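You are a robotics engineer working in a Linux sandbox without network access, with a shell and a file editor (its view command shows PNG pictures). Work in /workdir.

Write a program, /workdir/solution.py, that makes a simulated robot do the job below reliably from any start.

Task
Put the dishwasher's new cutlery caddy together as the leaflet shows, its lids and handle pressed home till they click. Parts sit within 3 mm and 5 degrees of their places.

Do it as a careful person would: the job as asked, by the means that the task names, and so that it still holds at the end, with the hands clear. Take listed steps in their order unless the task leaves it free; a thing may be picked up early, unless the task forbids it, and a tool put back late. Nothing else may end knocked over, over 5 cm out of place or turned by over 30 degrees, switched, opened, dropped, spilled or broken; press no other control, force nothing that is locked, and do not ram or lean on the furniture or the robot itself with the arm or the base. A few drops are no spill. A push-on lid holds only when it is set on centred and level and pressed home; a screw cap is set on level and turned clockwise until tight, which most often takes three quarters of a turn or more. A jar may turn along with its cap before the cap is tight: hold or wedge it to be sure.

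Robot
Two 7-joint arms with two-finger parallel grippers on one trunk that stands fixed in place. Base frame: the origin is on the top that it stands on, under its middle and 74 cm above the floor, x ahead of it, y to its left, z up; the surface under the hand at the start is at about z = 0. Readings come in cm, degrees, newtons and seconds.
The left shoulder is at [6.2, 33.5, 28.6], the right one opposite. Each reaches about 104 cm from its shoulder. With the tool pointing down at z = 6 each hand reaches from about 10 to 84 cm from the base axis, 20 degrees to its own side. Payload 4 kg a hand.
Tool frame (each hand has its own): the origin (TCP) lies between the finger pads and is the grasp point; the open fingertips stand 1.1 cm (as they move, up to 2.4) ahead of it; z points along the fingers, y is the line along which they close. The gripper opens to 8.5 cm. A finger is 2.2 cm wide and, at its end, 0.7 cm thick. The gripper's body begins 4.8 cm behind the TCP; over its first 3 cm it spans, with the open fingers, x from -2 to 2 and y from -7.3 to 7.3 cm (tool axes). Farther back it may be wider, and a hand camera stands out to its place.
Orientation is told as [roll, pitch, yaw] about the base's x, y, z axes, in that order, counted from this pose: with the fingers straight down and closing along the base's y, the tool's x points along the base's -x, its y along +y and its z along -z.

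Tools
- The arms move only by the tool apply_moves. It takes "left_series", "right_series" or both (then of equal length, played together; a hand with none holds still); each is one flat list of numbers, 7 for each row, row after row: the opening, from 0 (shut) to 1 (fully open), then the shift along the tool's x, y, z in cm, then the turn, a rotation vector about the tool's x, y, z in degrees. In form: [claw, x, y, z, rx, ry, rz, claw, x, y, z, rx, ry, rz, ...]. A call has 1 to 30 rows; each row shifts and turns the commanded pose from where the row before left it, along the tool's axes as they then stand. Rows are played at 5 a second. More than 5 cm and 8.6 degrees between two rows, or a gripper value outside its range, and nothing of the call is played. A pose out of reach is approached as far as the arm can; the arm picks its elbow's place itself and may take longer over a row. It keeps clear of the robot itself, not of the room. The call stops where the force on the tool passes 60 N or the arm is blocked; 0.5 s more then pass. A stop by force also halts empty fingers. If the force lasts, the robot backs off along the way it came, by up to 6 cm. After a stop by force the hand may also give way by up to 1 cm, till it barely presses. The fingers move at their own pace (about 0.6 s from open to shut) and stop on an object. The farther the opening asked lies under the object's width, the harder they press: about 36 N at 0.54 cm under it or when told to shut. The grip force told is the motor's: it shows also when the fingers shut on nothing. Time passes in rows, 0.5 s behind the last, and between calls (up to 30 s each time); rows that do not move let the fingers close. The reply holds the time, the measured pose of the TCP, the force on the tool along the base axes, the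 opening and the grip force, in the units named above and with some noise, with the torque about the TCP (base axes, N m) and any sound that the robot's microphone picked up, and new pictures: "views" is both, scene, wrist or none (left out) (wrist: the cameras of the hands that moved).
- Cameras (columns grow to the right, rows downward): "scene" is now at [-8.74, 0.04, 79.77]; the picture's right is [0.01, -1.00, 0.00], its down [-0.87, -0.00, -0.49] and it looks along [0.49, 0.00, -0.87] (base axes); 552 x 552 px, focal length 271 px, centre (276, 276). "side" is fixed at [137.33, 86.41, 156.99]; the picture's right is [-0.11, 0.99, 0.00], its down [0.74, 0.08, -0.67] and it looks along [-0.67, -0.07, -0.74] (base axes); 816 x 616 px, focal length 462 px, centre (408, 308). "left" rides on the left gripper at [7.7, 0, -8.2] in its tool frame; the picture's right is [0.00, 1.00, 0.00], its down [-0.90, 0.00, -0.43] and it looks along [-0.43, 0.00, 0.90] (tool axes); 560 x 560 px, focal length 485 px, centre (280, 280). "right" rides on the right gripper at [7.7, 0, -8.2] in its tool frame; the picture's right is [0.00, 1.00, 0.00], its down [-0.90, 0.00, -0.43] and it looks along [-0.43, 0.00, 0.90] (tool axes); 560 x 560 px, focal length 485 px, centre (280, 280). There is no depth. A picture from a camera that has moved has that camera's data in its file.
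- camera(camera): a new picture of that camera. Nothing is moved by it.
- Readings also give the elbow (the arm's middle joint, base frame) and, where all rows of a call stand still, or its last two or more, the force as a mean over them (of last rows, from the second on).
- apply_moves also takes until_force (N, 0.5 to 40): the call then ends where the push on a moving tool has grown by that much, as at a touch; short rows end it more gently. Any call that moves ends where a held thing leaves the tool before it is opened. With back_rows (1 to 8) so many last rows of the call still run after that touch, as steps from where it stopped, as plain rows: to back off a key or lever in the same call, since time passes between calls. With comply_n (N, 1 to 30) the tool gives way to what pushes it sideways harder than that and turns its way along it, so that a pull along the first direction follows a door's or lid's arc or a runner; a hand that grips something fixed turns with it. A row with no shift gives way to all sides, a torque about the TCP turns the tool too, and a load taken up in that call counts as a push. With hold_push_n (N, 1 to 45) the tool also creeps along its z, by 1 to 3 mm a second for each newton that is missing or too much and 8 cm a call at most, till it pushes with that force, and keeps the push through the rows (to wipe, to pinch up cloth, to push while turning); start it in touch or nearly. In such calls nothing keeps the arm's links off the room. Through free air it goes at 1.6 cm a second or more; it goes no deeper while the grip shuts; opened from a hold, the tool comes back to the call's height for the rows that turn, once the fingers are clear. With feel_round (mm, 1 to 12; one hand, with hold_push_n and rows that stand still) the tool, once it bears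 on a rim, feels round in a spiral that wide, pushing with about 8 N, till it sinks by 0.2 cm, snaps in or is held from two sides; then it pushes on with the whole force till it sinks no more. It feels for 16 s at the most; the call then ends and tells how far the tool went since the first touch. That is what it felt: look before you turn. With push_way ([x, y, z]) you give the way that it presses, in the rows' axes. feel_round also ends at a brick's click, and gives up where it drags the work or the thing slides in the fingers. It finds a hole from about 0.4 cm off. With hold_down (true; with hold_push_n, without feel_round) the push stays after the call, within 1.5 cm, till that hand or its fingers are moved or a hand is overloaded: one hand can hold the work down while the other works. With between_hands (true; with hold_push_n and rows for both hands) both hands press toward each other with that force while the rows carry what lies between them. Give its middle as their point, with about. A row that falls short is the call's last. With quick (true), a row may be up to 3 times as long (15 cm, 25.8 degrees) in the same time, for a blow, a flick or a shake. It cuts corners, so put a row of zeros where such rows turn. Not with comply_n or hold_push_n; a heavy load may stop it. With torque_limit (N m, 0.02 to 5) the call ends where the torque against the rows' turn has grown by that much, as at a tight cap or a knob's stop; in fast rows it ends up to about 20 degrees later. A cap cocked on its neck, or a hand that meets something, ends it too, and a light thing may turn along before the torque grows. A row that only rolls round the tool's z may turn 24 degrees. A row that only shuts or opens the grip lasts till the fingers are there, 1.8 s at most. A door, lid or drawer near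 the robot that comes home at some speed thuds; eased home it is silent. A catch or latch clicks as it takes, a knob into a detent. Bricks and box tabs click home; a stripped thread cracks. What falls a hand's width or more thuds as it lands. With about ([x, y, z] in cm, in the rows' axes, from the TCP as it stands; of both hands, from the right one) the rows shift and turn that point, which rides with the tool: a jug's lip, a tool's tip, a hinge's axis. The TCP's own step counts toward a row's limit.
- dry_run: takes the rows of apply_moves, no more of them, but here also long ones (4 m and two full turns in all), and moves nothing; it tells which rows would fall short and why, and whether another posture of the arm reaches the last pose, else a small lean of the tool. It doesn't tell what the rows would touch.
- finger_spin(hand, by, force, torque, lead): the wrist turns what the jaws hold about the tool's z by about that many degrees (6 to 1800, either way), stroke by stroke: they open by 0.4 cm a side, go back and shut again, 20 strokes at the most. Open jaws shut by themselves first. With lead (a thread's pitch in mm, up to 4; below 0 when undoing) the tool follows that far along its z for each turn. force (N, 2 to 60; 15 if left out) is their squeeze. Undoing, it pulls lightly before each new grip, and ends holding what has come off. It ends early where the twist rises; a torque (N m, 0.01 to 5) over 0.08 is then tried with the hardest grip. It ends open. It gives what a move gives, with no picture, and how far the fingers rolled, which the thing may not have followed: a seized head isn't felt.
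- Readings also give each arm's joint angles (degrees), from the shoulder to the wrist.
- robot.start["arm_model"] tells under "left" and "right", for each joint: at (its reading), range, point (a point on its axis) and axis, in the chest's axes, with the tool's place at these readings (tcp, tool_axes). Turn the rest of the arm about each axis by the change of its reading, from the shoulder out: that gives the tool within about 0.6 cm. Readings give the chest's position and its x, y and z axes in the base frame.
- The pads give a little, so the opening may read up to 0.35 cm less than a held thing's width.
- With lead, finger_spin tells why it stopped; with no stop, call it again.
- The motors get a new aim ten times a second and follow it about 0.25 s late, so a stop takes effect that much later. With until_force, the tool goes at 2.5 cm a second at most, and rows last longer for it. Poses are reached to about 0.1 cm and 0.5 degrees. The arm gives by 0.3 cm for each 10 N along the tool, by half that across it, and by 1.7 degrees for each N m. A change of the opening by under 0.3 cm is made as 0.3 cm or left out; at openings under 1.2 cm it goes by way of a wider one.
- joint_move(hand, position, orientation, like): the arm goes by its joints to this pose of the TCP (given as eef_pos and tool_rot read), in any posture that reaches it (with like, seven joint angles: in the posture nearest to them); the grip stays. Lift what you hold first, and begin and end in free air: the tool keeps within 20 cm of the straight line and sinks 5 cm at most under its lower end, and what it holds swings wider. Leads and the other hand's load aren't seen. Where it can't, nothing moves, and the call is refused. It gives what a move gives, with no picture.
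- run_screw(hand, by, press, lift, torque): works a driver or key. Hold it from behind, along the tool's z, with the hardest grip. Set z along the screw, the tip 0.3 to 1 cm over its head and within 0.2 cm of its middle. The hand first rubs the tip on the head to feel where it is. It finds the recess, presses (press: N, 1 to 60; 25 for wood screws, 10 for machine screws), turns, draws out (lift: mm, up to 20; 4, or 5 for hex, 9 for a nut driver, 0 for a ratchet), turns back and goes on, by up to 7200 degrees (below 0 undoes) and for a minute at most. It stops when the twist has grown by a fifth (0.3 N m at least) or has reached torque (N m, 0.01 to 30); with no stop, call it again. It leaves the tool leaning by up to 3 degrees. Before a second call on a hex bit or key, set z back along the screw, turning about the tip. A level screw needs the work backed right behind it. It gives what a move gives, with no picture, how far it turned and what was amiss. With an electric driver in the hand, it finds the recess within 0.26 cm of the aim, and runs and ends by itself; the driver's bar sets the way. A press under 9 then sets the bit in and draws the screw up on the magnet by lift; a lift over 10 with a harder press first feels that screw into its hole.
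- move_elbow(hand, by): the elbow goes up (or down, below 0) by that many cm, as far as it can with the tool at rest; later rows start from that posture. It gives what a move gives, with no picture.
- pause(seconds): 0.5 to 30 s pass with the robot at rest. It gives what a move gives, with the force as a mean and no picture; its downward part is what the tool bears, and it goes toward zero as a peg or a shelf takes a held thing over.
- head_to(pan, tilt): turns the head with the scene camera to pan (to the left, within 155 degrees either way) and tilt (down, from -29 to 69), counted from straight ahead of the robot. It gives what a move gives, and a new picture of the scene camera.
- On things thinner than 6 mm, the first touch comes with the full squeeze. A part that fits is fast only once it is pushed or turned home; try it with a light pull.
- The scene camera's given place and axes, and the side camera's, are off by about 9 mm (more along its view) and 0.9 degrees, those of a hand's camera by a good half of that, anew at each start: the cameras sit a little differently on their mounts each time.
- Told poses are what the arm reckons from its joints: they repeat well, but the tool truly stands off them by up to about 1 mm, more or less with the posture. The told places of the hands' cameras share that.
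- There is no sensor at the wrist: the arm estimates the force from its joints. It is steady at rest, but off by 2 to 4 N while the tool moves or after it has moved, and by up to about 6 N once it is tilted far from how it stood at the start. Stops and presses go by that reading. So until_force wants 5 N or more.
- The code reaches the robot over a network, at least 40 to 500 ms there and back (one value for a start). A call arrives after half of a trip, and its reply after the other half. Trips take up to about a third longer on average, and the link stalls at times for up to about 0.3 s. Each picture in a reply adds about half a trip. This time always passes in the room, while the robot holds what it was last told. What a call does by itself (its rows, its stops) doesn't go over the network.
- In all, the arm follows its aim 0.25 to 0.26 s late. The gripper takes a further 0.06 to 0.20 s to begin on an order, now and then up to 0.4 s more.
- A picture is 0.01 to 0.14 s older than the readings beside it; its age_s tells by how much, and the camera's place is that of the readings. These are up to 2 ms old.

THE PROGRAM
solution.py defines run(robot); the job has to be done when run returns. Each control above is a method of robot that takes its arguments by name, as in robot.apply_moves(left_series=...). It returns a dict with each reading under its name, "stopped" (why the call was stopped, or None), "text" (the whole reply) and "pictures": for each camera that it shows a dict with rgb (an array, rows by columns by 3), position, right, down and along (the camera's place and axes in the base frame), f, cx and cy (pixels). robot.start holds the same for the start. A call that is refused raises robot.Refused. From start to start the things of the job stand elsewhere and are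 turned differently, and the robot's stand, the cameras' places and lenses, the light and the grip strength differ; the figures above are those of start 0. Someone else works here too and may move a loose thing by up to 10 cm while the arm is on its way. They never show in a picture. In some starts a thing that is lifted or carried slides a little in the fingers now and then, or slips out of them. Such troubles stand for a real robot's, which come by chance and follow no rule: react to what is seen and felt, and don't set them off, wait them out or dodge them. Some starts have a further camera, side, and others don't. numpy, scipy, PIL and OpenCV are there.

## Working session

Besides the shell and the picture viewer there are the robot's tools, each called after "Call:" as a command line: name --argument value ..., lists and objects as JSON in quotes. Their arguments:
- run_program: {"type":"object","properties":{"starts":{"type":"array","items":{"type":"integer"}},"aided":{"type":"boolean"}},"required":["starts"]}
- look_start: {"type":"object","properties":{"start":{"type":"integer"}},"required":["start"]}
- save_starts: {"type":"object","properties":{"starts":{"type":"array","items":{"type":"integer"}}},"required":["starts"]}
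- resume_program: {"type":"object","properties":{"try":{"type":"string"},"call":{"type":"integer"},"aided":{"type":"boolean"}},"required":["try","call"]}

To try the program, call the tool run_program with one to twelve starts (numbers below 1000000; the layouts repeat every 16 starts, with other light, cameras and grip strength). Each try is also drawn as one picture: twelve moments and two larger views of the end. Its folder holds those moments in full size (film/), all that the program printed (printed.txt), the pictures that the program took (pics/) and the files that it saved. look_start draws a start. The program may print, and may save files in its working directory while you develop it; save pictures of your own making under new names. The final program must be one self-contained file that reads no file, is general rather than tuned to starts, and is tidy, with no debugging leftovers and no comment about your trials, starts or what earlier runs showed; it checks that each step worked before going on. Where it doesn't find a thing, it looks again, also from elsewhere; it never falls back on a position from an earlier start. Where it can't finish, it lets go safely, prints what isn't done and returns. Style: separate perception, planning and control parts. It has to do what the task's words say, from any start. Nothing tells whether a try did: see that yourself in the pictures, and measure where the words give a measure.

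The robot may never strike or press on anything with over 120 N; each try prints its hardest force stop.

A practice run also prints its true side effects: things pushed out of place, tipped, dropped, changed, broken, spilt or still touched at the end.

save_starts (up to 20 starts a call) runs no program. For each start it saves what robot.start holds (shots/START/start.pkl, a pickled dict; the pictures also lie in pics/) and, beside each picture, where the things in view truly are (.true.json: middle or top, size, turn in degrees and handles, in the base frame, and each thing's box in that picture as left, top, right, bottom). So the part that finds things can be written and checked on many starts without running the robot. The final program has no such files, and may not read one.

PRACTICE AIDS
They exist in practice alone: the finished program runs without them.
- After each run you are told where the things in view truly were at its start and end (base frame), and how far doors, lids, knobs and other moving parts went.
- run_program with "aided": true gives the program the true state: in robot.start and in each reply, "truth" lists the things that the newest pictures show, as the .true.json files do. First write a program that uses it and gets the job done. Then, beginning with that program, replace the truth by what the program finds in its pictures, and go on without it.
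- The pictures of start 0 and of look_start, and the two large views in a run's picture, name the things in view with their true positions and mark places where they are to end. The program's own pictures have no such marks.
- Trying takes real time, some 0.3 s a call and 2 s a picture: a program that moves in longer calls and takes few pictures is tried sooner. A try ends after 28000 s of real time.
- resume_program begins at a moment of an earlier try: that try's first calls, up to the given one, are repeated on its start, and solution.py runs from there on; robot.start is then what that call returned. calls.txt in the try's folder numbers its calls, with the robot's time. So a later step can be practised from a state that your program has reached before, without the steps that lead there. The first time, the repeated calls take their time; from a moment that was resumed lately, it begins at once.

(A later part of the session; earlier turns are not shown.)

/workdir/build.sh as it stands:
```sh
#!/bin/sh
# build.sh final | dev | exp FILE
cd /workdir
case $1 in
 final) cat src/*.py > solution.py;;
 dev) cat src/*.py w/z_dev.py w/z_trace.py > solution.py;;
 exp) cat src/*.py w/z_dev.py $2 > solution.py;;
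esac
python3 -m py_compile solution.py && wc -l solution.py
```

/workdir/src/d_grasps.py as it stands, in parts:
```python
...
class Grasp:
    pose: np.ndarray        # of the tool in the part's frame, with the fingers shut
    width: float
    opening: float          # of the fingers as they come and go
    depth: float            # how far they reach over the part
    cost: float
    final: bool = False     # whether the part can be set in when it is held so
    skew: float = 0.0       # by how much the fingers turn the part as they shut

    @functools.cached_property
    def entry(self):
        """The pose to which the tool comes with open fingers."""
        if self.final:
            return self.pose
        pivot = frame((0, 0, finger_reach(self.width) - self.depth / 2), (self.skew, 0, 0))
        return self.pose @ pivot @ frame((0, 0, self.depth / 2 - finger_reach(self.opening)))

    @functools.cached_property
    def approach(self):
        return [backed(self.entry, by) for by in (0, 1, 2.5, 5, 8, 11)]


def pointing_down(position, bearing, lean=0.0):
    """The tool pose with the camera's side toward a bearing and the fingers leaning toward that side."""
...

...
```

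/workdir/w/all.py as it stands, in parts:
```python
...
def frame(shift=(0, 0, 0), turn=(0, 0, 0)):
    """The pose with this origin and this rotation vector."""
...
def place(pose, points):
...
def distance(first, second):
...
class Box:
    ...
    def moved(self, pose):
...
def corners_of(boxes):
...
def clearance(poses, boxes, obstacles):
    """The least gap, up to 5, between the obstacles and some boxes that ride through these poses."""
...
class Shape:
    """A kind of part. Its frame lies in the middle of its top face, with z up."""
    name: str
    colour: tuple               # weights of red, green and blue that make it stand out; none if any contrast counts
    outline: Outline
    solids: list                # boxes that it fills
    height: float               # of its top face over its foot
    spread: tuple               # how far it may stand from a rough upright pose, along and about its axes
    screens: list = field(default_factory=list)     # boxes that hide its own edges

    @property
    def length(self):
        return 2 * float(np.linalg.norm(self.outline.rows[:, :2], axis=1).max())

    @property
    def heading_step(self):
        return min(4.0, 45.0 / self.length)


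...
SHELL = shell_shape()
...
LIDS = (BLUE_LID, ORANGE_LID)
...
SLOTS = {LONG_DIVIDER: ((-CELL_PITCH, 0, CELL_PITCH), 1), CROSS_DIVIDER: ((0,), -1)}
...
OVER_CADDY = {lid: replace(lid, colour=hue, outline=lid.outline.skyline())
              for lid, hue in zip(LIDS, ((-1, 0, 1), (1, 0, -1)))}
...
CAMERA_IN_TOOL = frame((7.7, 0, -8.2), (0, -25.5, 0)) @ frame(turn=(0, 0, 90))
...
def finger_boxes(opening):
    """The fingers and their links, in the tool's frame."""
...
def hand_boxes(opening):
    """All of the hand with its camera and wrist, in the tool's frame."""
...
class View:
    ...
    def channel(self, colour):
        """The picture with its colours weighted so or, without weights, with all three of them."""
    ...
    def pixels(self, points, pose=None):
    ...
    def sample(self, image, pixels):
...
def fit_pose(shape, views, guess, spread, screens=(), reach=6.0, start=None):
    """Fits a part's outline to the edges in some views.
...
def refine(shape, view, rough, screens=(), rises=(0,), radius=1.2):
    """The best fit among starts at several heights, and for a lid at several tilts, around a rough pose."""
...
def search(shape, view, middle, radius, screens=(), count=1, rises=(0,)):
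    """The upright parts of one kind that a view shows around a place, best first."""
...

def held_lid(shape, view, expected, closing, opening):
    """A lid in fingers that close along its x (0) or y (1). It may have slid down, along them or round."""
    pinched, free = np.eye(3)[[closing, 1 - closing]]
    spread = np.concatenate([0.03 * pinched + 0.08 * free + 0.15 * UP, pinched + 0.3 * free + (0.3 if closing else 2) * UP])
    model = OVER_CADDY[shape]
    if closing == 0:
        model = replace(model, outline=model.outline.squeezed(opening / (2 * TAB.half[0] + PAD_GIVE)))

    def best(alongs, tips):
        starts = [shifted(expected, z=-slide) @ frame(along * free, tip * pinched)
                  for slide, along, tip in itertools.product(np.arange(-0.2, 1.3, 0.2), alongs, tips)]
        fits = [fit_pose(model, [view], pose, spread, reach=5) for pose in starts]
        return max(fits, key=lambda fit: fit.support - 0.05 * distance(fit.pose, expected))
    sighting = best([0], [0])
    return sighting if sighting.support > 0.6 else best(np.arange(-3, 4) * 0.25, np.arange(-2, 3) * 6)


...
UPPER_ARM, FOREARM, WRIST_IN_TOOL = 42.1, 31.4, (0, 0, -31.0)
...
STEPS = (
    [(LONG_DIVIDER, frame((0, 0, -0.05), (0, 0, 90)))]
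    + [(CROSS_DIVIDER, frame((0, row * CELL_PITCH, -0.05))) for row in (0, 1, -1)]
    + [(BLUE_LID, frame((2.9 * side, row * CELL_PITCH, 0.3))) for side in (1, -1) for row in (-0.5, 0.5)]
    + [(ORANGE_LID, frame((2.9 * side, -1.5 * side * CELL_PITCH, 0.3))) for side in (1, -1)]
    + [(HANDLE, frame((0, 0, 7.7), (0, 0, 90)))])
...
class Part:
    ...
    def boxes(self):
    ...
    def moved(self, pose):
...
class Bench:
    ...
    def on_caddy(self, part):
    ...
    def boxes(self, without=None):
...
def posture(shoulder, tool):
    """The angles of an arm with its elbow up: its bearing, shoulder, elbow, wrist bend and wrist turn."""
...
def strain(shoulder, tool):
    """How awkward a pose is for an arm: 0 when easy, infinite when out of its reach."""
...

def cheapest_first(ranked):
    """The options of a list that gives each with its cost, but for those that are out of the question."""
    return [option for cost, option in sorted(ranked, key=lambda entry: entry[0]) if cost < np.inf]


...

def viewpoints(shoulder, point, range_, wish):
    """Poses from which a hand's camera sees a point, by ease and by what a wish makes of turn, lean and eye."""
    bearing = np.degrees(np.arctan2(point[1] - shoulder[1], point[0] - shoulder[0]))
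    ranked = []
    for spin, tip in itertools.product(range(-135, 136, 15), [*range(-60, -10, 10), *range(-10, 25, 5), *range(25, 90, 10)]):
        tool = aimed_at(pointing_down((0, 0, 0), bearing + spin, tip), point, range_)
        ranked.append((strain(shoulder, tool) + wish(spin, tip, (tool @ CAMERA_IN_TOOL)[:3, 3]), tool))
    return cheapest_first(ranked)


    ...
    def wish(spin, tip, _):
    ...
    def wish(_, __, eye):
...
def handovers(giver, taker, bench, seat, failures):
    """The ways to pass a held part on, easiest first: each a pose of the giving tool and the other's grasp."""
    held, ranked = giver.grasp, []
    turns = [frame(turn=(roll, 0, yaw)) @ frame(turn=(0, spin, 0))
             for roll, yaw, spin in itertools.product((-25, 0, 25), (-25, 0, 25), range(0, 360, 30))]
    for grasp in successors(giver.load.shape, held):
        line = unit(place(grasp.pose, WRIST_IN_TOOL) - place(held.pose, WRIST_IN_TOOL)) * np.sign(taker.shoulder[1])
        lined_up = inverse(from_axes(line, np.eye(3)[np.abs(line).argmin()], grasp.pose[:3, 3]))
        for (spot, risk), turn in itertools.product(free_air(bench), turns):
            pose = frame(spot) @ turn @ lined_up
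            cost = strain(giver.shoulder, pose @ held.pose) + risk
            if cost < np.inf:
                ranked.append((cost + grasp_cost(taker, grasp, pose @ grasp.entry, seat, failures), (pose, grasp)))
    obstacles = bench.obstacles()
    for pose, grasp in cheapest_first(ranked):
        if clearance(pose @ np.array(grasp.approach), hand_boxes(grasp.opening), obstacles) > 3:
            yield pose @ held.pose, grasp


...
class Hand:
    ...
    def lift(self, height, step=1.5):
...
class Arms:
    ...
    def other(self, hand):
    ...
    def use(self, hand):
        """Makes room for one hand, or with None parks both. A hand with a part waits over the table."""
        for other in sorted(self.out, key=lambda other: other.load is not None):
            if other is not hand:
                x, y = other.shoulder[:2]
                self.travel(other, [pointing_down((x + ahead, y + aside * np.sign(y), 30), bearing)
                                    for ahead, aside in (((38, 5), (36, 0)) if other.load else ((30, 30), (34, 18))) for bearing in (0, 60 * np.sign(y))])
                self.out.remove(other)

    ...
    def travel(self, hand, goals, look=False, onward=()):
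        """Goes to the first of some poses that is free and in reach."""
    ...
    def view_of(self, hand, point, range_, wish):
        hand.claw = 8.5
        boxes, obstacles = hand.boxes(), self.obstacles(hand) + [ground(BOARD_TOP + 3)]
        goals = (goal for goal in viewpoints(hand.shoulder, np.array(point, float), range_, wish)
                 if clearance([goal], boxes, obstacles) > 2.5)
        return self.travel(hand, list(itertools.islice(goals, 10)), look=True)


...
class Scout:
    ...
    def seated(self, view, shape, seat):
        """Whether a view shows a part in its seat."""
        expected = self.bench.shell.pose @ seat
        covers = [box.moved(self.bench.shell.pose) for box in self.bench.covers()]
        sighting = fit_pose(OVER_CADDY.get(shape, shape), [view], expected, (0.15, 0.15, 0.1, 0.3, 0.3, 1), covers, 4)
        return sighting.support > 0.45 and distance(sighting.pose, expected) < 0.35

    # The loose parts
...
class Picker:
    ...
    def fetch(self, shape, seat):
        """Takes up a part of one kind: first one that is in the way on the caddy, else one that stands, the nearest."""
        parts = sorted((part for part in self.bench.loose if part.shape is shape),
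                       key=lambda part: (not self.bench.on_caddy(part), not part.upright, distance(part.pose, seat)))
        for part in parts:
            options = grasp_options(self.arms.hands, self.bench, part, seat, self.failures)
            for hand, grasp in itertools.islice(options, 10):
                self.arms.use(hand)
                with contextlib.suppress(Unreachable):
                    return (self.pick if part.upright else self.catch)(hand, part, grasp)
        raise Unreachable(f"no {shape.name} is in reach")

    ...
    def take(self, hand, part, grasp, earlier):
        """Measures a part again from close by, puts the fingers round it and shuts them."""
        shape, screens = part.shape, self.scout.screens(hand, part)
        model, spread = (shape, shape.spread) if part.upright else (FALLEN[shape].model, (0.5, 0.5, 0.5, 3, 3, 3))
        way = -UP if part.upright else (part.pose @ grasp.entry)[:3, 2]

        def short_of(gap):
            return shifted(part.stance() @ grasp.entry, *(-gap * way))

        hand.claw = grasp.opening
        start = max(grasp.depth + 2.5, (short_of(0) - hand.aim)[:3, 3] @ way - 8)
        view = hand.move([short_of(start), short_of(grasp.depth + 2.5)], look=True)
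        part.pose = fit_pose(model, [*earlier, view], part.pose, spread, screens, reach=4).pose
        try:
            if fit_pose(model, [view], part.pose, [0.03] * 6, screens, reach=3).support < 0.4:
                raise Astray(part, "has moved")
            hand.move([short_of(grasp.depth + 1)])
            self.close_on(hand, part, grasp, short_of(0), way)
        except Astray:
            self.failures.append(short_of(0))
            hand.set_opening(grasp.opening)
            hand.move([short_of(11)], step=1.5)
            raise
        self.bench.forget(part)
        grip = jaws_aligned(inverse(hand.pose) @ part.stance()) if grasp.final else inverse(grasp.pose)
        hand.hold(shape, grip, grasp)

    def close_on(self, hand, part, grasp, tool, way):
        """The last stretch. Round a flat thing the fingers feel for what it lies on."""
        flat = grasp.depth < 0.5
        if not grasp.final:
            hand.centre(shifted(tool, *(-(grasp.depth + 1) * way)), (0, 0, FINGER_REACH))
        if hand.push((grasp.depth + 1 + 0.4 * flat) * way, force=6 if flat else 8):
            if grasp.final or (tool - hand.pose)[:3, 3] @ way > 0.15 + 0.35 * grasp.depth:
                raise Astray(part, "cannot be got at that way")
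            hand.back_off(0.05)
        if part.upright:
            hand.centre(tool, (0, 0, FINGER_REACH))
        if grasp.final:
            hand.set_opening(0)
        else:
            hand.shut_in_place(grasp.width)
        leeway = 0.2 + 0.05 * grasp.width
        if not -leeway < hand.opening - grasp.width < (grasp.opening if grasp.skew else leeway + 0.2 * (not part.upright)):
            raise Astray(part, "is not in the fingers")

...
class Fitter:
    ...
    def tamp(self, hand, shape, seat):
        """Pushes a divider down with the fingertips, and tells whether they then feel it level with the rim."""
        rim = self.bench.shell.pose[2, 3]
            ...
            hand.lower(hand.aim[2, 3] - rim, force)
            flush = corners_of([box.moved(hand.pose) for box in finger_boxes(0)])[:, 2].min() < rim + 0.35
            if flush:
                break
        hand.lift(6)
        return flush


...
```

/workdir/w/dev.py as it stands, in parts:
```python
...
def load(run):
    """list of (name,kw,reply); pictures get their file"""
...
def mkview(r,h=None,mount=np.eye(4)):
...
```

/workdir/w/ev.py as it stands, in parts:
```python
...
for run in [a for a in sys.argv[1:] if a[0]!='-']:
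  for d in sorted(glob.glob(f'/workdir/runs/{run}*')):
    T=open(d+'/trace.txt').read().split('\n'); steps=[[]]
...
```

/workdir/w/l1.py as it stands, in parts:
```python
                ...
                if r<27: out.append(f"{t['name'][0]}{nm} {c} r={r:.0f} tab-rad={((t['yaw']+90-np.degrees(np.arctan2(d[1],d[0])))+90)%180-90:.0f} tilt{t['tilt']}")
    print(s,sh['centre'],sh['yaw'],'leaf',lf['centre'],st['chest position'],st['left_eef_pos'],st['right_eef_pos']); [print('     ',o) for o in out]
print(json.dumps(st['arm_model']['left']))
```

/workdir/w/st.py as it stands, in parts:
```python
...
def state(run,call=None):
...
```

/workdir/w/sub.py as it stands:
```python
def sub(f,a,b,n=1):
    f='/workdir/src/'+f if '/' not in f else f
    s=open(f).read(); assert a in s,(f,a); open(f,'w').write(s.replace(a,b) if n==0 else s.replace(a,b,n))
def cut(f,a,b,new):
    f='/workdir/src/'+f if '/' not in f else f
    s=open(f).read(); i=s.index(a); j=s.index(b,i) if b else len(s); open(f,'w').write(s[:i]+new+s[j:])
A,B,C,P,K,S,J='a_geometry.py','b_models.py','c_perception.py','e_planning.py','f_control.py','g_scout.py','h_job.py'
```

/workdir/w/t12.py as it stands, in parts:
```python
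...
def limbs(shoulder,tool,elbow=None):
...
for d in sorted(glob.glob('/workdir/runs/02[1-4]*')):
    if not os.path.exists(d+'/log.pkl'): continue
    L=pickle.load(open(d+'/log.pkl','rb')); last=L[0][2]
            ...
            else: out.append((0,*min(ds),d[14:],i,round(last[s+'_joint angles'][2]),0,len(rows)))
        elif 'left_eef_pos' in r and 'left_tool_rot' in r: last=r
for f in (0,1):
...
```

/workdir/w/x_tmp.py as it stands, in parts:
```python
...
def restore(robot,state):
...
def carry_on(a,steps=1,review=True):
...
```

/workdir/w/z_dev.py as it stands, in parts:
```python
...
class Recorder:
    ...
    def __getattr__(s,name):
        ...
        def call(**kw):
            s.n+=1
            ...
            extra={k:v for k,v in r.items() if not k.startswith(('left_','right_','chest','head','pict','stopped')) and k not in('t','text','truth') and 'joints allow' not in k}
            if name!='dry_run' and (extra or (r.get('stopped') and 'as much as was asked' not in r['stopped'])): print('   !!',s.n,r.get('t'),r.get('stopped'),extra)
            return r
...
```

View /workdir/w/a.png

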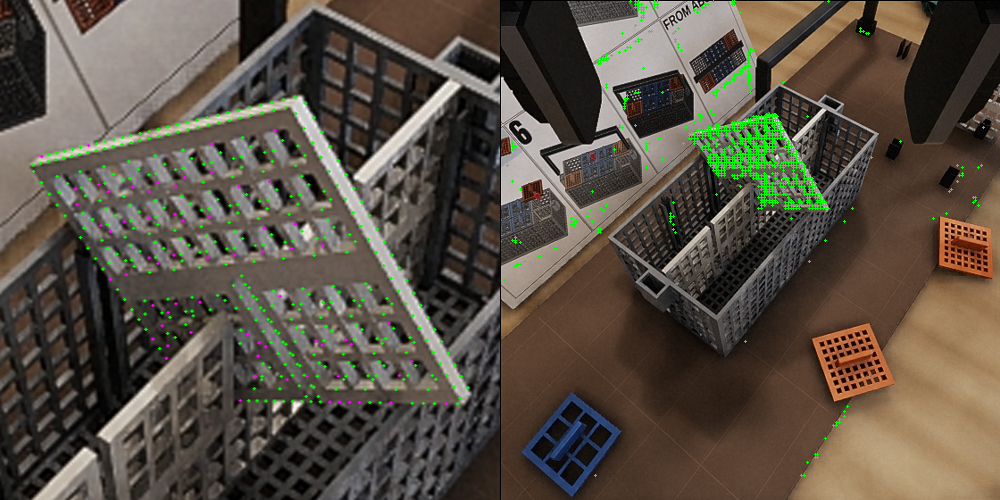

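```bash
cd /workdir; cp -r src w/src_ctx6; cat > w/e1.py <<'E'
exec(open('/workdir/w/sub.py').read())
D='d_grasps.py'
sub(D,'''    @functools.cached_property
    def entry(self):''','''    @property
    def flat(self):
        """Whether the fingertips go down to what the part lies on."""
        return self.depth < 0.5

    @functools.cached_property
    def entry(self):''')
sub(D,"for by in (0, 1, 2.5, 5, 8, 11)]","for by in (0.5 * self.flat, 1, 2.5, 5, 8, 11)]")
sub(P,'''def cheapest_first(''','''def limbs(shoulder, tool):
    """Points along an arm, from its shoulder to its hand."""
    bearing, upper = np.radians(posture(shoulder, tool)[:2])
    elbow = shoulder + UPPER_ARM * np.array([np.sin(upper) * np.cos(bearing), np.sin(upper) * np.sin(bearing), np.cos(upper)])
    joints = np.array([shoulder, elbow, place(tool, WRIST_IN_TOOL), place(tool, (0, 0, -10))])
    return np.linspace(joints[:-1], joints[1:], 9).reshape(-1, 3)


def crowding(first, second):
    """How much two arms are in each other's way: 0 when far apart, infinite when about to touch."""
    gap = np.linalg.norm(first[:, None] - second, axis=2).min()
    return np.inf if gap < 13 else max(0.0, (19 - gap) / 2) ** 2


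def cheapest_first(''')
sub(P,'''def viewpoints(shoulder, point, range_, wish):''','''def viewpoints(shoulder, other_arm, point, range_, wish):''')
sub(P,'''        ranked.append((strain(shoulder, tool) + wish(spin, tip, (tool @ CAMERA_IN_TOOL)[:3, 3]), tool))
''','''        cost = strain(shoulder, tool) + wish(spin, tip, (tool @ CAMERA_IN_TOOL)[:3, 3])
        if cost < np.inf:
            ranked.append((cost + crowding(limbs(shoulder, tool), other_arm), tool))
''')
sub(P,'''        if clearance(pose @ np.array(grasp.approach), hand_boxes(grasp.opening), obstacles) > 3:
''','''        apart = crowding(limbs(giver.shoulder, pose @ held.pose), limbs(taker.shoulder, pose @ grasp.entry)) < np.inf
        if apart and clearance(pose @ np.array(grasp.approach), hand_boxes(grasp.opening), obstacles) > 3:
''')
sub(K,'''        goals = (goal for goal in viewpoints(hand.shoulder, np.array(point, float), range_, wish)
''','''        other_arm = limbs(self.other(hand).shoulder, self.other(hand).pose)
        goals = (goal for goal in viewpoints(hand.shoulder, other_arm, np.array(point, float), range_, wish)
''')
sub(K,'''                x, y = other.shoulder[:2]
                self.travel(other, [pointing_down((x + ahead, y + aside * np.sign(y), 30), bearing)
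                                    for ahead, aside in (((38, 5), (36, 0)) if other.load else ((30, 30), (34, 18))) for bearing in (0, 60 * np.sign(y))])
''','''                (x, y), side = other.shoulder[:2], np.sign(other.shoulder[1])
                spots = ((38, 5), (36, 0)) if other.load else ((22, 46), (30, 30), (34, 18))
                self.travel(other, [pointing_down((x + ahead, y + aside * side, 30), bearing * side)
                                    for ahead, aside in spots for bearing in (0, 60)])
''')
sub(J,"        flat = grasp.depth < 0.5\n","")
sub(J,"(grasp.depth + 1 + 0.4 * flat) * way, force=6 if flat else 8","(grasp.depth + 1 + 0.4 * grasp.flat) * way, force=6 if grasp.flat else 8")
sub(J,"part.pose, spread, screens, reach=4).pose","part.pose, spread, screens, reach=4 if part.upright else 8).pose")
sub(J,'''        """Takes up a part of one kind: first one that is in the way on the caddy, else one that stands, the nearest."""
        parts = sorted((part for part in self.bench.loose if part.shape is shape),
                       key=lambda part: (not self.bench.on_caddy(part), not part.upright, distance(part.pose, seat)))
        for part in parts:
''','''        """Takes up a part of one kind: one that is in the way on the caddy, or else the nearest that stands."""
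        parts = sorted((part for part in self.bench.loose if part.shape is shape),
                       key=lambda part: (not part.upright, distance(part.pose, seat)))
        for part in list(filter(self.bench.on_caddy, parts)) or parts:
''')
E
python3 w/e1.py
cat w/mkx.sh; python3 w/ev.py 024_start0 -v | head -20
```

```text
#!/bin/sh
# mkx.sh EXPFILE [STATEFILE] : builds an experiment with tracing and an embedded state
cd /workdir; cat w/z_trace.py > w/x_tmp.py
[ -n "$2" ] && python3 -c "print('STATE=',repr(open('$2','rb').read()))" >> w/x_tmp.py
cat $1 >> w/x_tmp.py; ./build.sh exp w/x_tmp.py
## 024_start0 FINISH 2 of 11
  cross divider [0.00 5.90 -0.05] # 81
     STRESS drop at row 5 of 16 [36 -9 23]
     !! 91 189.9 None {'heard': 'thud'}
     T#89 slipped out of the fingers
     #105 locate[hunt] of 928 0.59/430 mid[33.69 -15.52 5.15] h-0 t26 | true [33.7, -15.5, 4.9] yaw -90.0 tilt 26
     #115 locate[study] of 1996 0.69/1943 mid[33.67 -15.54 4.90] h-0 t26 | true [33.7, -15.5, 4.9] yaw -90.0 tilt 26
     hunted # 115 fallen mid[33.67 -15.54 4.90] h-0 t26 | true [33.7, -15.5, 4.9] yaw -90.0 tilt 26
     #126 locate[study] of 2012 0.72/1932 mid[33.65 -15.51 4.86] h-0 t26 | true [33.7, -15.5, 4.9] yaw -90.0 tilt 26
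     #128 take right grasp[-5.4 0.0 -1.4] z[0.4 0.0 -0.9] w0.4 d2.6 sk0 at[28 -14 8] dir[0.4 -0.4 -0.8]
     T#130 has moved
     #144 locate[hunt] of 718 0.67/560 mid[33.70 -15.56 5.19] h-0 t26 | true [33.7, -15.5, 4.9] yaw -90.0 tilt 26
     #154 locate[study] of 1984 0.69/1912 mid[33.67 -15.55 4.90] h-0 t26 | true [33.7, -15.5, 4.9] yaw -90.0 tilt 26
     hunted # 154 fallen mid[33.67 -15.55 4.90] h-0 t26 | true [33.7, -15.5, 4.9] yaw -90.0 tilt 26
     #165 locate[study] of 1998 0.74/1916 mid[33.63 -15.50 4.86] h-0 t26 | true [33.7, -15.5, 4.9] yaw -90.0 tilt 26
     #168 take right grasp[-5.4 0.0 -1.4] z[0.4 0.0 -0.9] w0.4 d2.6 sk0 at[28 -14 8] dir[0.4 -0.4 -0.8]
     #177 taken o=0.41 mid[33.64 -15.55 4.91] h-0 t26 | true [33.7, -15.6, 4.9] yaw -90.0 tilt 26
     T#178 the left hand has no room to look round
     T#203 the left hand has no room to look round
     T#229 the left hand has no room to look round
```

```bash
cd /workdir; cat > w/rs.py <<'E'
# rs.py RUN:CALL[:steps[:w]] ... : one experiment that carries on from any of these saved states (w = begin with work, not review)
import sys,glob,pickle,os
S={}
for a in sys.argv[1:]:
    run,call,steps,mode=(a.split(':')+['1','r'][len(a.split(':'))-2:])
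    d=glob.glob(f'/workdir/runs/{run}*')[0]; raw=open(f'{d}/state{call}.pkl','rb').read(); L=pickle.load(open(d+'/log.pkl','rb'))
    k=int(call)
    while 'left_eef_pos' not in L[k][2]: k-=1
    r=L[k][2]; S[(r['t'],*r['left_eef_pos'],*r['right_eef_pos'])]=(raw,int(steps),mode=='r')
    print('resume',os.path.basename(d),'call',pickle.loads(raw)['call'])
open('/workdir/w/x_r.py','w').write(f'''STATES={S!r}
def experiment(robot):
    r=robot.start; key=min(STATES,key=lambda k:np.abs(np.subtract(k,(r['t'],*r['left_eef_pos'],*r['right_eef_pos']))).sum()); raw,steps,review=STATES[key]
    carry_on(restore(robot,raw),steps,review)
''')
os.system('/workdir/w/mkx.sh /workdir/w/x_r.py')
E
ls runs/024_start0/state* runs/024_start15/state* runs/024_start5/state* | sed 's/runs.024_//' | tr '\n' ' '; python3 w/ev.py 024_start15 024_start5 | cut -c1-140 | head -24
```

```text
start0/state115.pkl start0/state131.pkl start0/state154.pkl start0/state197.pkl start0/state203.pkl start0/state223.pkl start0/state229.pkl start0/state249.pkl start0/state255.pkl start0/state275.pkl start0/state281.pkl start0/state303.pkl start0/state309.pkl start0/state316.pkl start0/state322.pkl start0/state342.pkl start0/state348.pkl start0/state368.pkl start0/state37.pkl start0/state374.pkl start0/state397.pkl start0/state403.pkl start0/state58.pkl start0/state81.pkl start0/state92.pkl start15/state116.pkl start15/state141.pkl start15/state180.pkl start15/state187.pkl start15/state201.pkl start15/state207.pkl start15/state221.pkl start15/state227.pkl start15/state241.pkl start15/state247.pkl start15/state261.pkl start15/state267.pkl start15/state281.pkl start15/state288.pkl start15/state302.pkl start15/state308.pkl start15/state322.pkl start15/state328.pkl start15/state342.pkl start15/state348.pkl start15/state40.pkl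 start15/state63.pkl start15/state73.pkl start15/state98.pkl start5/state123.pkl start5/state200.pkl start5/state219.pkl start5/state240.pkl start5/state261.pkl start5/state282.pkl start5/state303.pkl start5/state324.pkl start5/state345.pkl start5/state366.pkl start5/state387.pkl start5/state41.pkl start5/state64.pkl start5/state87.pkl start5/state98.pkl ## 024_start15 FINISH 1 of 11
  cross divider [0.00 0.00 -0.05] # 63
     T#70 slipped out of the fingers
     hunted # 98 fallen mid[35.73 3.07 10.59] h4 t91 | true [35.7, 3.1, 10.5] yaw 0.0 tilt 90
     T#115 has moved
     hunted # 141 fallen mid[35.71 3.07 10.58] h4 t91 | true [35.7, 3.1, 10.5] yaw 0.0 tilt 90
     T#180 is not where it seemed to be
     T#201 is not where it seemed to be
     T#221 is not where it seemed to be
     T#241 is not where it seemed to be
     T#261 is not where it seemed to be
     T#281 is not where it seemed to be
     T#302 is not where it seemed to be
     T#322 is not where it seemed to be
     T#342 is not where it seemed to be
     T#362 is not where it seemed to be
## 024_start5 FINISH 2 of 11
  cross divider [0.00 5.90 -0.05] # 87
     T#95 slipped out of the fingers
     hunted # 123 fallen mid[35.96 7.39 10.54] h1 t90 | true [36.0, 7.3, 10.5] yaw -41.0 tilt 90
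     T#200 does not go in
     T#219 is not where it seemed to be
     T#240 is not where it seemed to be
     T#261 is not where it seemed to be
```

```bash
cd /workdir; python3 w/rs.py 024_start0:154:1:w 024_start15:141:1:w 024_start5:123:1:w
```

```text
2123 solution.py
resume 024_start0 call 154
resume 024_start15 call 141
resume 024_start5 call 123
```

Call:
resume_program --try "024_start0" --call 154 --aided true

```text
start 0: the program ran to its end; ended at 405 s after 64 calls; force stops 0; side effects: none; picture: runs/025_start0/film.png
truly, at the start (base frame, cm): long divider middle [37.8, -28.0, 5.3], turned -90.0 degrees; cross divider middle [26.5, -28.8, 5.3], turned -90.0 degrees; cross divider middle [26.5, -19.3, 5.3], turned -90.0 degrees; cross divider middle [26.5, -37.8, 5.3], turned -90.0 degrees; blue grid lid middle [31.2, 39.0, 2.0], turned -116.0 degrees; blue grid lid middle [22.2, 38.3, 2.0], turned 87.0 degrees; blue grid lid middle [41.0, 34.5, 2.0], turned -90.0 degrees; blue grid lid middle [35.3, 25.0, 2.0], turned 65.0 degrees; orange grid lid middle [20.4, 9.7, 2.0], turned -73.0 degrees; orange grid lid middle [22.3, -10.5, 2.0], turned 41.0 degrees; caddy handle middle [45.0, -26.0, 5.9], turned -90.0 degrees; caddy leaflet middle [59.5, 0.0, 13.3], turned -90.0 degrees; cutlery caddy shell middle [36.0, 0.0, 5.6], turned -90.0 degrees; brown parts board middle [33.5, 0.0, 1.5], turned -90.0 degrees
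truly, at the end (base frame, cm): long divider middle [36.1, 0.0, 5.7], turned -90.0 degrees; cross divider middle [36.1, 5.9, 5.7], turned -90.0 degrees; cross divider middle [36.1, 0.0, 5.7], turned -90.0 degrees; cross divider middle [26.5, -37.8, 5.3], turned -90.0 degrees; blue grid lid middle [31.2, 39.0, 2.0], turned -116.0 degrees; blue grid lid middle [22.2, 38.3, 2.0], turned 87.0 degrees; blue grid lid middle [41.0, 34.5, 2.0], turned -90.0 degrees; blue grid lid middle [35.3, 25.0, 2.0], turned 65.0 degrees; orange grid lid middle [20.4, 9.7, 2.0], turned -73.0 degrees; orange grid lid middle [22.3, -10.5, 2.0], turned 41.0 degrees; caddy handle middle [45.0, -26.0, 5.9], turned -90.0 degrees; teal t-shirt middle [31.1, -56.7, 3.2], its own corners (two of the hem, then the upper outer ends) [[31.5, -64.6, 0.1], [30.7, -57.4, 0.1], [40.9, -51.8, 0.1], [23.4, -62.2, 0.1]], the middle of its top edge [33.3, -48.3, 0.5], 21% lying open
calls 64 real 170 cpu 21
```

Call:
resume_program --try "024_start15" --call 141 --aided true

```text
start 15: the program ran to its end; ended at 443 s after 82 calls; force stops 0; side effects: none; picture: runs/026_start15/film.png
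truly, at the start (base frame, cm): long divider middle [37.8, -28.0, 5.3], turned -90.0 degrees; cross divider middle [26.5, -28.8, 5.3], turned -90.0 degrees; cross divider middle [26.5, -19.3, 5.3], turned -90.0 degrees; cross divider middle [26.5, -37.8, 5.3], turned -90.0 degrees; blue grid lid middle [29.8, 36.7, 2.0], turned -81.0 degrees; blue grid lid middle [16.8, 41.8, 1.6], turned 121.0 degrees; blue grid lid middle [40.5, 35.6, 2.0], turned -135.0 degrees; blue grid lid middle [35.6, 22.9, 2.0], turned 39.0 degrees; orange grid lid middle [24.2, 4.4, 2.0], turned 2.0 degrees; orange grid lid middle [14.1, -14.2, 1.2], turned -72.0 degrees; caddy handle middle [45.0, -26.0, 5.9], turned -90.0 degrees; caddy leaflet middle [59.9, -1.3, 13.3], turned -91.0 degrees; cutlery caddy shell middle [36.0, 0.0, 5.6], turned -90.0 degrees; brown parts board middle [33.5, 0.0, 1.5], turned -90.0 degrees
truly, at the end (base frame, cm): long divider middle [36.0, 0.0, 5.7], turned -90.0 degrees; cross divider middle [26.5, -28.8, 5.3], turned -90.0 degrees; cross divider middle [36.0, 0.0, 5.7], turned -90.0 degrees; cross divider middle [26.5, -37.8, 5.3], turned -90.0 degrees; blue grid lid middle [29.8, 36.7, 2.0], turned -81.0 degrees; blue grid lid middle [16.8, 41.8, 1.6], turned 121.0 degrees; blue grid lid middle [40.5, 35.6, 2.0], turned -135.0 degrees; blue grid lid middle [35.6, 22.9, 2.0], turned 39.0 degrees; orange grid lid middle [24.2, 4.4, 2.0], turned 2.0 degrees; orange grid lid middle [14.1, -14.2, 1.2], turned -72.0 degrees; caddy handle middle [45.0, -26.0, 5.9], turned -90.0 degrees; teal t-shirt middle [31.1, -56.7, 3.2], its own corners (two of the hem, then the upper outer ends) [[31.5, -64.6, 0.1], [30.7, -57.4, 0.1], [40.9, -51.8, 0.1], [23.4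, -62.2, 0.1]], the middle of its top edge [33.3, -48.3, 0.5], 21% lying open
calls 82 real 279 cpu 31
```

Call:
resume_program --try "024_start5" --call 123 --aided true

```text
start 5: the program ran to its end; ended at 392 s after 65 calls; force stops 0; side effects: none; picture: runs/027_start5/film.png
truly, at the start (base frame, cm): long divider middle [37.8, -23.0, 5.3], turned -90.0 degrees; cross divider middle [26.5, -23.8, 5.3], turned -90.0 degrees; cross divider middle [26.5, -14.3, 5.3], turned -90.0 degrees; cross divider middle [26.5, -32.8, 5.3], turned -90.0 degrees; blue grid lid middle [38.6, 47.2, 1.7], turned 93.0 degrees; blue grid lid middle [26.1, 46.4, 1.9], turned 22.0 degrees; blue grid lid middle [41.0, 39.5, 2.0], turned -90.0 degrees; blue grid lid middle [41.0, 29.0, 2.0], turned -90.0 degrees; orange grid lid middle [22.1, 10.4, 2.0], turned -18.0 degrees; orange grid lid middle [13.1, -11.2, 1.2], turned 111.0 degrees; caddy handle middle [45.0, -21.0, 5.9], turned -90.0 degrees; caddy leaflet middle [59.5, 5.0, 13.3], turned -90.0 degrees; cutlery caddy shell middle [36.0, 5.0, 5.6], turned -90.0 degrees; brown parts board middle [33.5, 5.0, 1.5], turned -90.0 degrees
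truly, at the end (base frame, cm): long divider middle [36.1, 5.1, 5.7], turned -90.0 degrees; cross divider middle [36.2, 10.9, 5.7], turned 90.0 degrees; cross divider middle [36.1, 5.0, 5.7], turned -90.0 degrees; cross divider middle [26.5, -32.8, 5.3], turned -90.0 degrees; blue grid lid middle [38.6, 47.2, 1.7], turned 92.0 degrees; blue grid lid middle [26.1, 46.4, 1.9], turned 22.0 degrees; blue grid lid middle [41.0, 39.5, 2.0], turned -90.0 degrees; blue grid lid middle [41.0, 29.0, 2.0], turned -90.0 degrees; orange grid lid middle [22.1, 10.4, 2.0], turned -18.0 degrees; orange grid lid middle [13.1, -11.2, 1.2], turned 111.0 degrees; caddy handle middle [45.0, -21.0, 5.9], turned -90.0 degrees; teal t-shirt middle [31.1, -51.7, 3.2], its own corners (two of the hem, then the upper outer ends) [[31.5, -59.6, 0.1], [30.7, -52.4, 0.1], [40.9, -46.8, 0.1], [23.4, -57.2, 0.1]], the middle of its top edge [33.3, -43.3, 0.5], 21% lying open
calls 65 real 162 cpu 26
```

```bash
cd /workdir; for r in 025 026 027; do grep -E ">>|Trouble" runs/$r*/trace.txt | sed 's/  */ /g' | cut -c1-130; echo; done; ./build.sh final
```

```text
 >> #11 locate[study] of 1968 0.68/1882 mid[33.64 -15.48 4.84] h-0 t26 | true [33.7, -15.5, 4.9] yaw -90.0 tilt 26
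 >> #13 take right grasp[-5.4 0.0 -1.4] z[0.4 0.0 -0.9] w0.4 d2.6 sk0 at[28 -14 8] dir[0.4 -0.4 -0.8]
 >> #20 taken o=0.41 mid[33.68 -15.55 4.91] h-0 t26 | true [33.7, -15.5, 4.9] yaw -91.0 tilt 26
 >> #33 locate[study] of 1201 0.61/942 mid[32.63 16.19 20.77] h64 t23 | true [32.7, 16.2, 20.8] yaw -24.0 tilt 23
 >> #35 take left grasp[0.5 0.0 -0.8] z[-0.5 -0.0 -0.9] w0.4 d3.4 sk0.0 FINAL at[33 18 24] dir[-0.3 -0.7 -0.6]
 >> #39 taken o=0.41 mid[32.66 16.19 20.79] h64 t23 | true [32.6, 16.3, 20.8] yaw -24.0 tilt 23

 >> #13 locate[study] of 1624 0.85/1585 mid[35.74 3.08 10.44] h4 t90 | true [35.7, 3.1, 10.5] yaw 0.0 tilt 90
 >> #15 take right grasp[-3.3 -1.6 -8.3] z[0.0 1.0 -0.0] w5.9 d0.3 sk0.0 at[33 -1 12] dir[-0.0 -0.0 -1.0]
 >> #29 taken o=5.77 mid[35.75 3.08 10.43] h4 t90 | true [36.3, 3.1, 10.5] yaw -180.0 tilt 90
 >> #42 locate[study] of 1927 0.74/1769 mid[32.21 15.30 21.61] h-1 t57 | true [32.2, 15.3, 21.7] yaw -58.0 tilt 57
 >> #44 take left grasp[0.0 0.0 -1.0] z[0.0 -0.0 -1.0] w0.4 d3.4 sk0.0 FINAL at[34 18 24] dir[-0.4 -0.8 -0.5]
 >> #48 taken o=0.39 mid[32.20 15.30 21.62] h-1 t57 | true [32.2, 15.3, 21.7] yaw -58.0 tilt 57

 >> #11 locate[study] of 1411 0.75/1299 mid[35.96 7.41 10.47] h2 t90 | true [36.0, 7.3, 10.5] yaw -41.0 tilt 90
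 >> #13 take left grasp[-3.3 -1.6 -8.3] z[0.0 1.0 -0.0] w5.9 d0.3 sk0.0 at[33 4 12] dir[-0.0 0.0 -1.0]
 >> #24 taken o=5.95 mid[35.97 7.37 10.51] h2 t90 | true [36.1, 7.3, 10.5] yaw -109.0 tilt 90
 >> #37 locate[study] of 3035 0.77/1773 mid[41.29 20.64 21.62] h178 t51 | true [41.2, 20.6, 21.5] yaw 94.0 tilt 51
 >> #39 take right grasp[-0.0 -0.0 -1.0] z[0.0 0.0 -1.0] w0.4 d3.4 sk0.0 FINAL at[41 18 24] dir[0.1 0.8 -0.6]
 >> #43 taken o=0.39 mid[41.31 20.65 21.48] h178 t52 | true [41.2, 20.6, 21.5] yaw 94.0 tilt 51

2011 solution.py
```

Call:
run_program --starts '[47,35]'

```text
start 47: the program ran to its end; ended at 616 s after 307 calls; force stops 0; side effects: none; picture: runs/028_start47/film.png
truly, at the start (base frame, cm): long divider middle [37.8, -28.0, 5.3], turned -90.0 degrees; cross divider middle [26.5, -28.8, 5.3], turned -90.0 degrees; cross divider middle [26.5, -19.3, 5.3], turned -90.0 degrees; cross divider middle [26.5, -37.8, 5.3], turned -90.0 degrees; blue grid lid middle [29.8, 36.7, 2.0], turned -81.0 degrees; blue grid lid middle [16.8, 41.8, 1.6], turned 121.0 degrees; blue grid lid middle [40.5, 35.6, 2.0], turned -135.0 degrees; blue grid lid middle [35.6, 22.9, 2.0], turned 39.0 degrees; orange grid lid middle [24.2, 4.4, 2.0], turned 2.0 degrees; orange grid lid middle [14.1, -14.2, 1.2], turned -72.0 degrees; caddy handle middle [45.0, -26.0, 5.9], turned -90.0 degrees; caddy leaflet middle [59.9, -1.3, 13.3], turned -91.0 degrees; cutlery caddy shell middle [36.0, 0.0, 5.6], turned -90.0 degrees; brown parts board middle [33.5, 0.0, 1.5], turned -90.0 degrees
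truly, at the end (base frame, cm): long divider middle [37.7, -28.0, 5.3], turned -90.0 degrees; cross divider middle [36.0, 6.1, 5.7], turned -90.0 degrees; cross divider middle [36.0, 0.1, 5.7], turned -90.0 degrees; cross divider middle [36.1, -5.7, 5.7], turned -90.0 degrees; blue grid lid middle [33.2, -2.8, 10.9], turned -89.0 degrees; blue grid lid middle [33.1, 3.1, 10.9], turned 90.0 degrees; blue grid lid middle [38.9, 3.2, 10.9], turned -90.0 degrees; blue grid lid middle [39.0, -2.7, 10.9], turned 90.0 degrees; orange grid lid middle [39.0, -8.6, 10.9], turned -90.0 degrees; orange grid lid middle [33.1, 9.0, 10.9], turned 90.0 degrees; caddy handle middle [36.0, 0.2, 12.9], turned -90.0 degrees; teal t-shirt middle [31.1, -56.7, 3.2], its own corners (two of the hem, then the upper outer ends) [[31.5, -64.6, 0.1], [30.7, -57.4, 0.1], [40.9, -51.8, 0.1], [23.4, -62.2, 0.1]], the middle of its top edge [33.3, -48.3, 0.5], 21% lying open
Trouble: the long divider slipped out of the fingers
Trouble: the orange lid cannot be got at that way

start 35: the program ran to its end; ended at 819 s after 934 calls; force stops 0; side effects: cb lid1 is still touched; picture: runs/028_start35/film.png
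truly, at the start (base frame, cm): long divider middle [37.8, -38.0, 5.3], turned -90.0 degrees; cross divider middle [26.5, -38.8, 5.3], turned -90.0 degrees; cross divider middle [26.5, -29.3, 5.3], turned -90.0 degrees; cross divider middle [26.5, -47.8, 5.3], turned -90.0 degrees; blue grid lid middle [32.7, 27.1, 2.0], turned -17.0 degrees; blue grid lid middle [17.1, 30.7, 1.6], turned -5.0 degrees; blue grid lid middle [42.3, 28.8, 2.0], turned 29.0 degrees; blue grid lid middle [35.4, 15.2, 2.0], turned -175.0 degrees; orange grid lid middle [20.7, -4.8, 2.0], turned 143.0 degrees; orange grid lid middle [17.6, -22.4, 1.7], turned 116.0 degrees; caddy handle middle [45.0, -36.0, 5.9], turned -90.0 degrees; caddy leaflet middle [59.5, -10.0, 13.3], turned -90.0 degrees; cutlery caddy shell middle [36.0, -10.0, 5.6], turned -90.0 degrees; teal t-shirt middle [31.1, -66.7, 3.2], its own corners (two of the hem, then the upper outer ends) [[31.5, -74.6, 0.1], [30.7, -67.4, 0.1], [40.9, -61.8, 0.1], [23.4, -72.2, 0.1]], the middle of its top edge [33.3, -58.3, 0.5], 21% lying open; brown parts board middle [33.5, -10.0, 1.5], turned -90.0 degrees
truly, at the end (base frame, cm): long divider middle [36.0, -10.1, 5.7], turned 90.0 degrees; cross divider middle [36.1, -4.2, 5.7], turned -90.0 degrees; cross divider middle [36.0, -10.0, 5.7], turned -90.0 degrees; cross divider middle [36.1, -16.0, 5.7], turned -90.0 degrees; blue grid lid middle [39.0, -7.1, 10.9], turned -90.0 degrees; blue grid lid middle [17.1, 30.8, 15.9], turned -6.0 degrees; blue grid lid middle [33.2, -13.0, 10.9], turned 90.0 degrees; blue grid lid middle [39.0, -13.0, 10.9], turned -90.0 degrees; orange grid lid middle [20.7, -4.8, 2.0], turned 143.0 degrees; orange grid lid middle [17.6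, -22.4, 1.7], turned 116.0 degrees; caddy handle middle [45.0, -36.0, 5.9], turned -90.0 degrees
Trouble: the right hand has no free way to its goal
Trouble: the right hand has no free way to its goal
Trouble: the right hand has no free way to its goal
Trouble: the right hand has no free way to its goal
Trouble: the right hand has no free way to its goal
Trouble: the right hand has no free way to its goal
Trouble: the right hand has no free way to its goal
Trouble: the right hand has no free way to its goal
Trouble: the right hand has no free way to its goal
Trouble: the right hand has no free way to its goal
Trouble: the right hand has no free way to its goal
Trouble: the right hand has no free way to its goal
Not fitted: blue lid, orange lid, orange lid, handle
Trouble: the right hand has no free way to its goal
Trouble: the right hand has no free way to its goal
Trouble: the right hand has no free way to its goal
Trouble: the right hand has no free way to its goal
Trouble: the right hand has no free way to its goal
Trouble: the right hand has no free way to its goal
Trouble: the right hand has no free way to its goal
Trouble: the right hand has no free way to its goal
Trouble: the right hand has no free way to its goal
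Trouble: the right hand has no free way to its goal
Trouble: the right hand has no free way to its goal
Trouble: the right hand has no free way to its goal
```

```bash
cd /workdir; ls runs/028_start35 | head; grep -n "" runs/028_start35/calls.txt | awk 'NR>=186 && NR<=222' | cut -c1-200
```

```text
calls.txt
film
film.png
pics
printed.txt
solution.py
186:186 433.3 s dry_run
187:187 440.2 s apply_moves
188:188 442.0 s apply_moves
189:189 442.5 s dry_run
190:190 442.9 s dry_run
191:191 444.9 s joint_move
192:192 445.3 s dry_run
193:193 445.7 s dry_run
194:194 446.2 s dry_run
195:195 446.6 s dry_run
196:196 454.9 s apply_moves
197:197 456.2 s apply_moves
198:198 459.0 s apply_moves
199:199 460.6 s apply_moves
200:200 462.5 s apply_moves
201:201 463.8 s apply_moves
202:202 465.8 s apply_moves
203:203 467.3 s apply_moves
204:204 467.8 s dry_run
205:205 468.2 s dry_run
206:206 469.7 s apply_moves
207:207 470.6 s dry_run
208:208 471.1 s dry_run
209:209 472.2 s apply_moves
210:210 472.6 s dry_run
211:211 473.0 s dry_run
212:212 473.4 s dry_run
213:213 473.9 s dry_run
214:214 474.3 s dry_run
215:215 474.7 s dry_run
216:216 475.1 s dry_run
217:217 475.5 s dry_run
218:218 476.6 s apply_moves
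219:219 477.4 s dry_run
220:220 477.8 s dry_run
221:221 478.2 s dry_run
222:222 478.6 s dry_run
```

```bash
cd /workdir; export OMP_NUM_THREADS=1 OPENBLAS_NUM_THREADS=1; cat > w/t14.py <<'E'
exec(open('/workdir/w/st.py').read())
import re,collections
R=collections.defaultdict(list)
for d in sorted(glob.glob('/workdir/runs/02[3-4]*')):
    run=os.path.basename(d); L,hands,b,st=state(run); step=-1; shell=None
    for l in open(d+'/trace.txt'):
        if l.startswith('==') and 'FINISH' not in l: step+=1; bad=False
        if l.startswith('Trouble'): bad=True
        m=re.search(r'refine shell .* at\[(.*)\] h(\S+)',l)
        if m: shell=frame([float(x) for x in m.group(1).split()],(0,0,float(m.group(2))))
        m=re.search(r'#(\d+) fit\[seated\]',l)
        if m and not bad:
            v=mkview(L[int(m.group(1))][2],mount=st['M']); covers=[x.moved(shell) for s,p in STEPS[:step] for x in Part(s,p).boxes() if s not in SLOTS]
            rim=np.median(v.sample(v.channel((1,1,1)),v.pixels(place(shell,[[(5.75*s,y,0) for s in(1,-1) for y in np.linspace(-11,11,30)]]))))
            for k,pos in ((step,1),(step+1,0)):
                if k>=len(STEPS): continue
                s,seat=STEPS[k]; e=shell@seat
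                f=fit_pose(OVER_CADDY.get(s,s),[v],e,(0.15,0.15,0.1,0.3,0.3,1),covers,4); x=0
                if s in SLOTS:
                    h=s.solids[0].half[0]-.4; x=np.percentile(v.sample(v.channel((1,1,1)),v.pixels(place(f.pose,[[(t,0,0) for t in np.linspace(-h,h,80)]]))),20)/rim
                R[s.name,pos].append((f.support,distance(f.pose,e),x))
            if step==0:
              for k in range(0,int(m.group(1))):
                if L[k][2].get('pictures') and k>4 and k<30:
                    v=mkview(L[k][2],mount=st['M'])
                    if refine(SHELL,v,shell).support>.8:
                        s,seat=STEPS[0]; e=shell@seat; f=fit_pose(s,[v],e,(0.15,0.15,0.1,0.3,0.3,1),[],4); h=11
                        rim=np.median(v.sample(v.channel((1,1,1)),v.pixels(place(shell,[[(5.75*s,y,0) for s in(1,-1) for y in np.linspace(-11,11,30)]]))))
                        R[s.name,0].append((f.support,distance(f.pose,e),np.percentile(v.sample(v.channel((1,1,1)),v.pixels(place(f.pose,[[(t,0,0) for t in np.linspace(-h,h,80)]]))),20)/rim))
for k in sorted(R): a=np.array(R[k]); print(k,len(a),'min',a.min(0),'max',a.max(0))
E
python3 w/t14.py
```

```text
('blue lid', 0) 19 min [0.136 0.11  0.   ] max [0.443 0.234 0.   ]
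('blue lid', 1) 17 min [0.864 0.024 0.   ] max [0.981 0.185 0.   ]
('cross divider', 0) 19 min [0.223 0.01  0.034] max [0.622 0.173 0.422]
('cross divider', 1) 16 min [0.654 0.028 1.065] max [0.983 0.102 1.399]
('handle', 0) 2 min [0.272 0.042 0.   ] max [0.314 0.057 0.   ]
('handle', 1) 2 min [0.555 0.021 0.   ] max [0.714 0.026 0.   ]
('long divider', 0) 80 min [0.202 0.031 0.078] max [0.684 0.287 1.045]
('long divider', 1) 8 min [0.85  0.046 1.04 ] max [0.981 0.127 1.255]
('orange lid', 0) 5 min [0.042 0.07  0.   ] max [0.093 0.171 0.   ]
('orange lid', 1) 4 min [0.947 0.081 0.   ] max [0.977 0.188 0.   ]
```

```bash
cd /workdir; cat > w/e1.py <<'E'
exec(open('/workdir/w/sub.py').read())
sub(C,'''def held_lid(''','''def unbroken_top(view, shape, pose, shell):
    """Whether a divider's top edge shows as a line that is all along about as bright as the shell's rim."""
    rim = [(x, y, 0) for x in (-5.75, 5.75) for y in np.linspace(-11, 11, 30)]
    top = [(x * shape.length, 0, 0) for x in np.linspace(-0.46, 0.46, 60)]
    rim, top = view.sample(view.channel((1, 1, 1)), view.pixels([place(shell, rim), place(pose, top)]))
    return np.percentile(top, 20) > 0.75 * np.median(rim)


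def held_lid(''')
sub(S,'''        return sighting.support > 0.45 and distance(sighting.pose, expected) < 0.35
''','''        if shape in SLOTS and not unbroken_top(view, shape, sighting.pose, self.bench.shell.pose):
            return False
        return sighting.support > (0.65 if shape in LIDS else 0.43) and distance(sighting.pose, expected) < 0.35
''')
sub(J,'''            flush = corners_of([box.moved(hand.pose) for box in finger_boxes(0)])[:, 2].min() < rim + 0.35
            if flush:
                break
        hand.lift(6)
        return flush
''','''            over_rim = corners_of([box.moved(hand.pose) for box in finger_boxes(0)])[:, 2].min() - rim
            if over_rim < 0.35:
                break
        hand.lift(6)
        return -0.8 < over_rim < 0.35
''')
sub('/workdir/w/z_dev.py',"""            if name!='dry_run' and""","""            if name=='dry_run' and any('fall short' in k for k in r):
                v=[str(v)[:110] for k,v in r.items() if 'fall short' in k][0]
                if s.n-s.seen.get('dry',-9)>3: print('   ?? dry',s.n,list(kw)[0][0],len(list(kw.values())[0])//7,v)
                s.seen['dry']=s.n
            if name!='dry_run' and""")
E
python3 w/e1.py; grep -h "push(\[.*,6) HIT" runs/023*/trace.txt | grep "o=0.0" | cut -c1-110 | head -8; ./build.sh dev
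```

```text
   #58 t=152.8 push([-0.00 -0.00 -4.04],6) HIT r [36.04 0.08 12.64] rot[0.1, 0.0, -89.9] F[-0.3, -0.9, 1.1] o=
   #80 t=193.6 push([-0.00 -0.00 -7.98],6) HIT r [36.11 0.17 12.83] rot[0.2, -12.1, 179.9] F[-2.2, -1.1, 0.3] 
   #105 t=238.0 push([-0.00 -0.00 -7.97],6) HIT r [36.24 6.00 12.85] rot[-0.1, -12.0, 180.0] F[-1.8, -0.7, 1.2
   #131 t=283.6 push([-0.00 -0.00 -7.81],6) HIT r [36.19 -5.85 12.81] rot[0.1, -11.9, -180.0] F[-1.0, 1.2, 1.7
   #63 t=177.1 push([-0.00 -0.00 -3.88],6) HIT r [36.07 -10.08 12.66] rot[0.1, 0.0, -90.2] F[-1.3, -1.2, 1.7] 
   #85 t=219.8 push([-0.00 -0.00 -7.90],6) HIT r [36.32 -9.95 12.85] rot[0.1, -12.4, -179.8] F[-2.0, -0.7, 0.3
   #111 t=267.8 push([-0.00 -0.00 -7.97],6) HIT r [36.08 -4.10 12.85] rot[-0.1, -12.0, -179.9] F[0.0, -1.1, 0.
   #133 t=313.4 push([-0.00 -0.00 -8.00],6) HIT r [36.06 -15.88 12.84] rot[0.0, -12.2, 179.9] F[-1.5, -3.0, 2.
2133 solution.py
```

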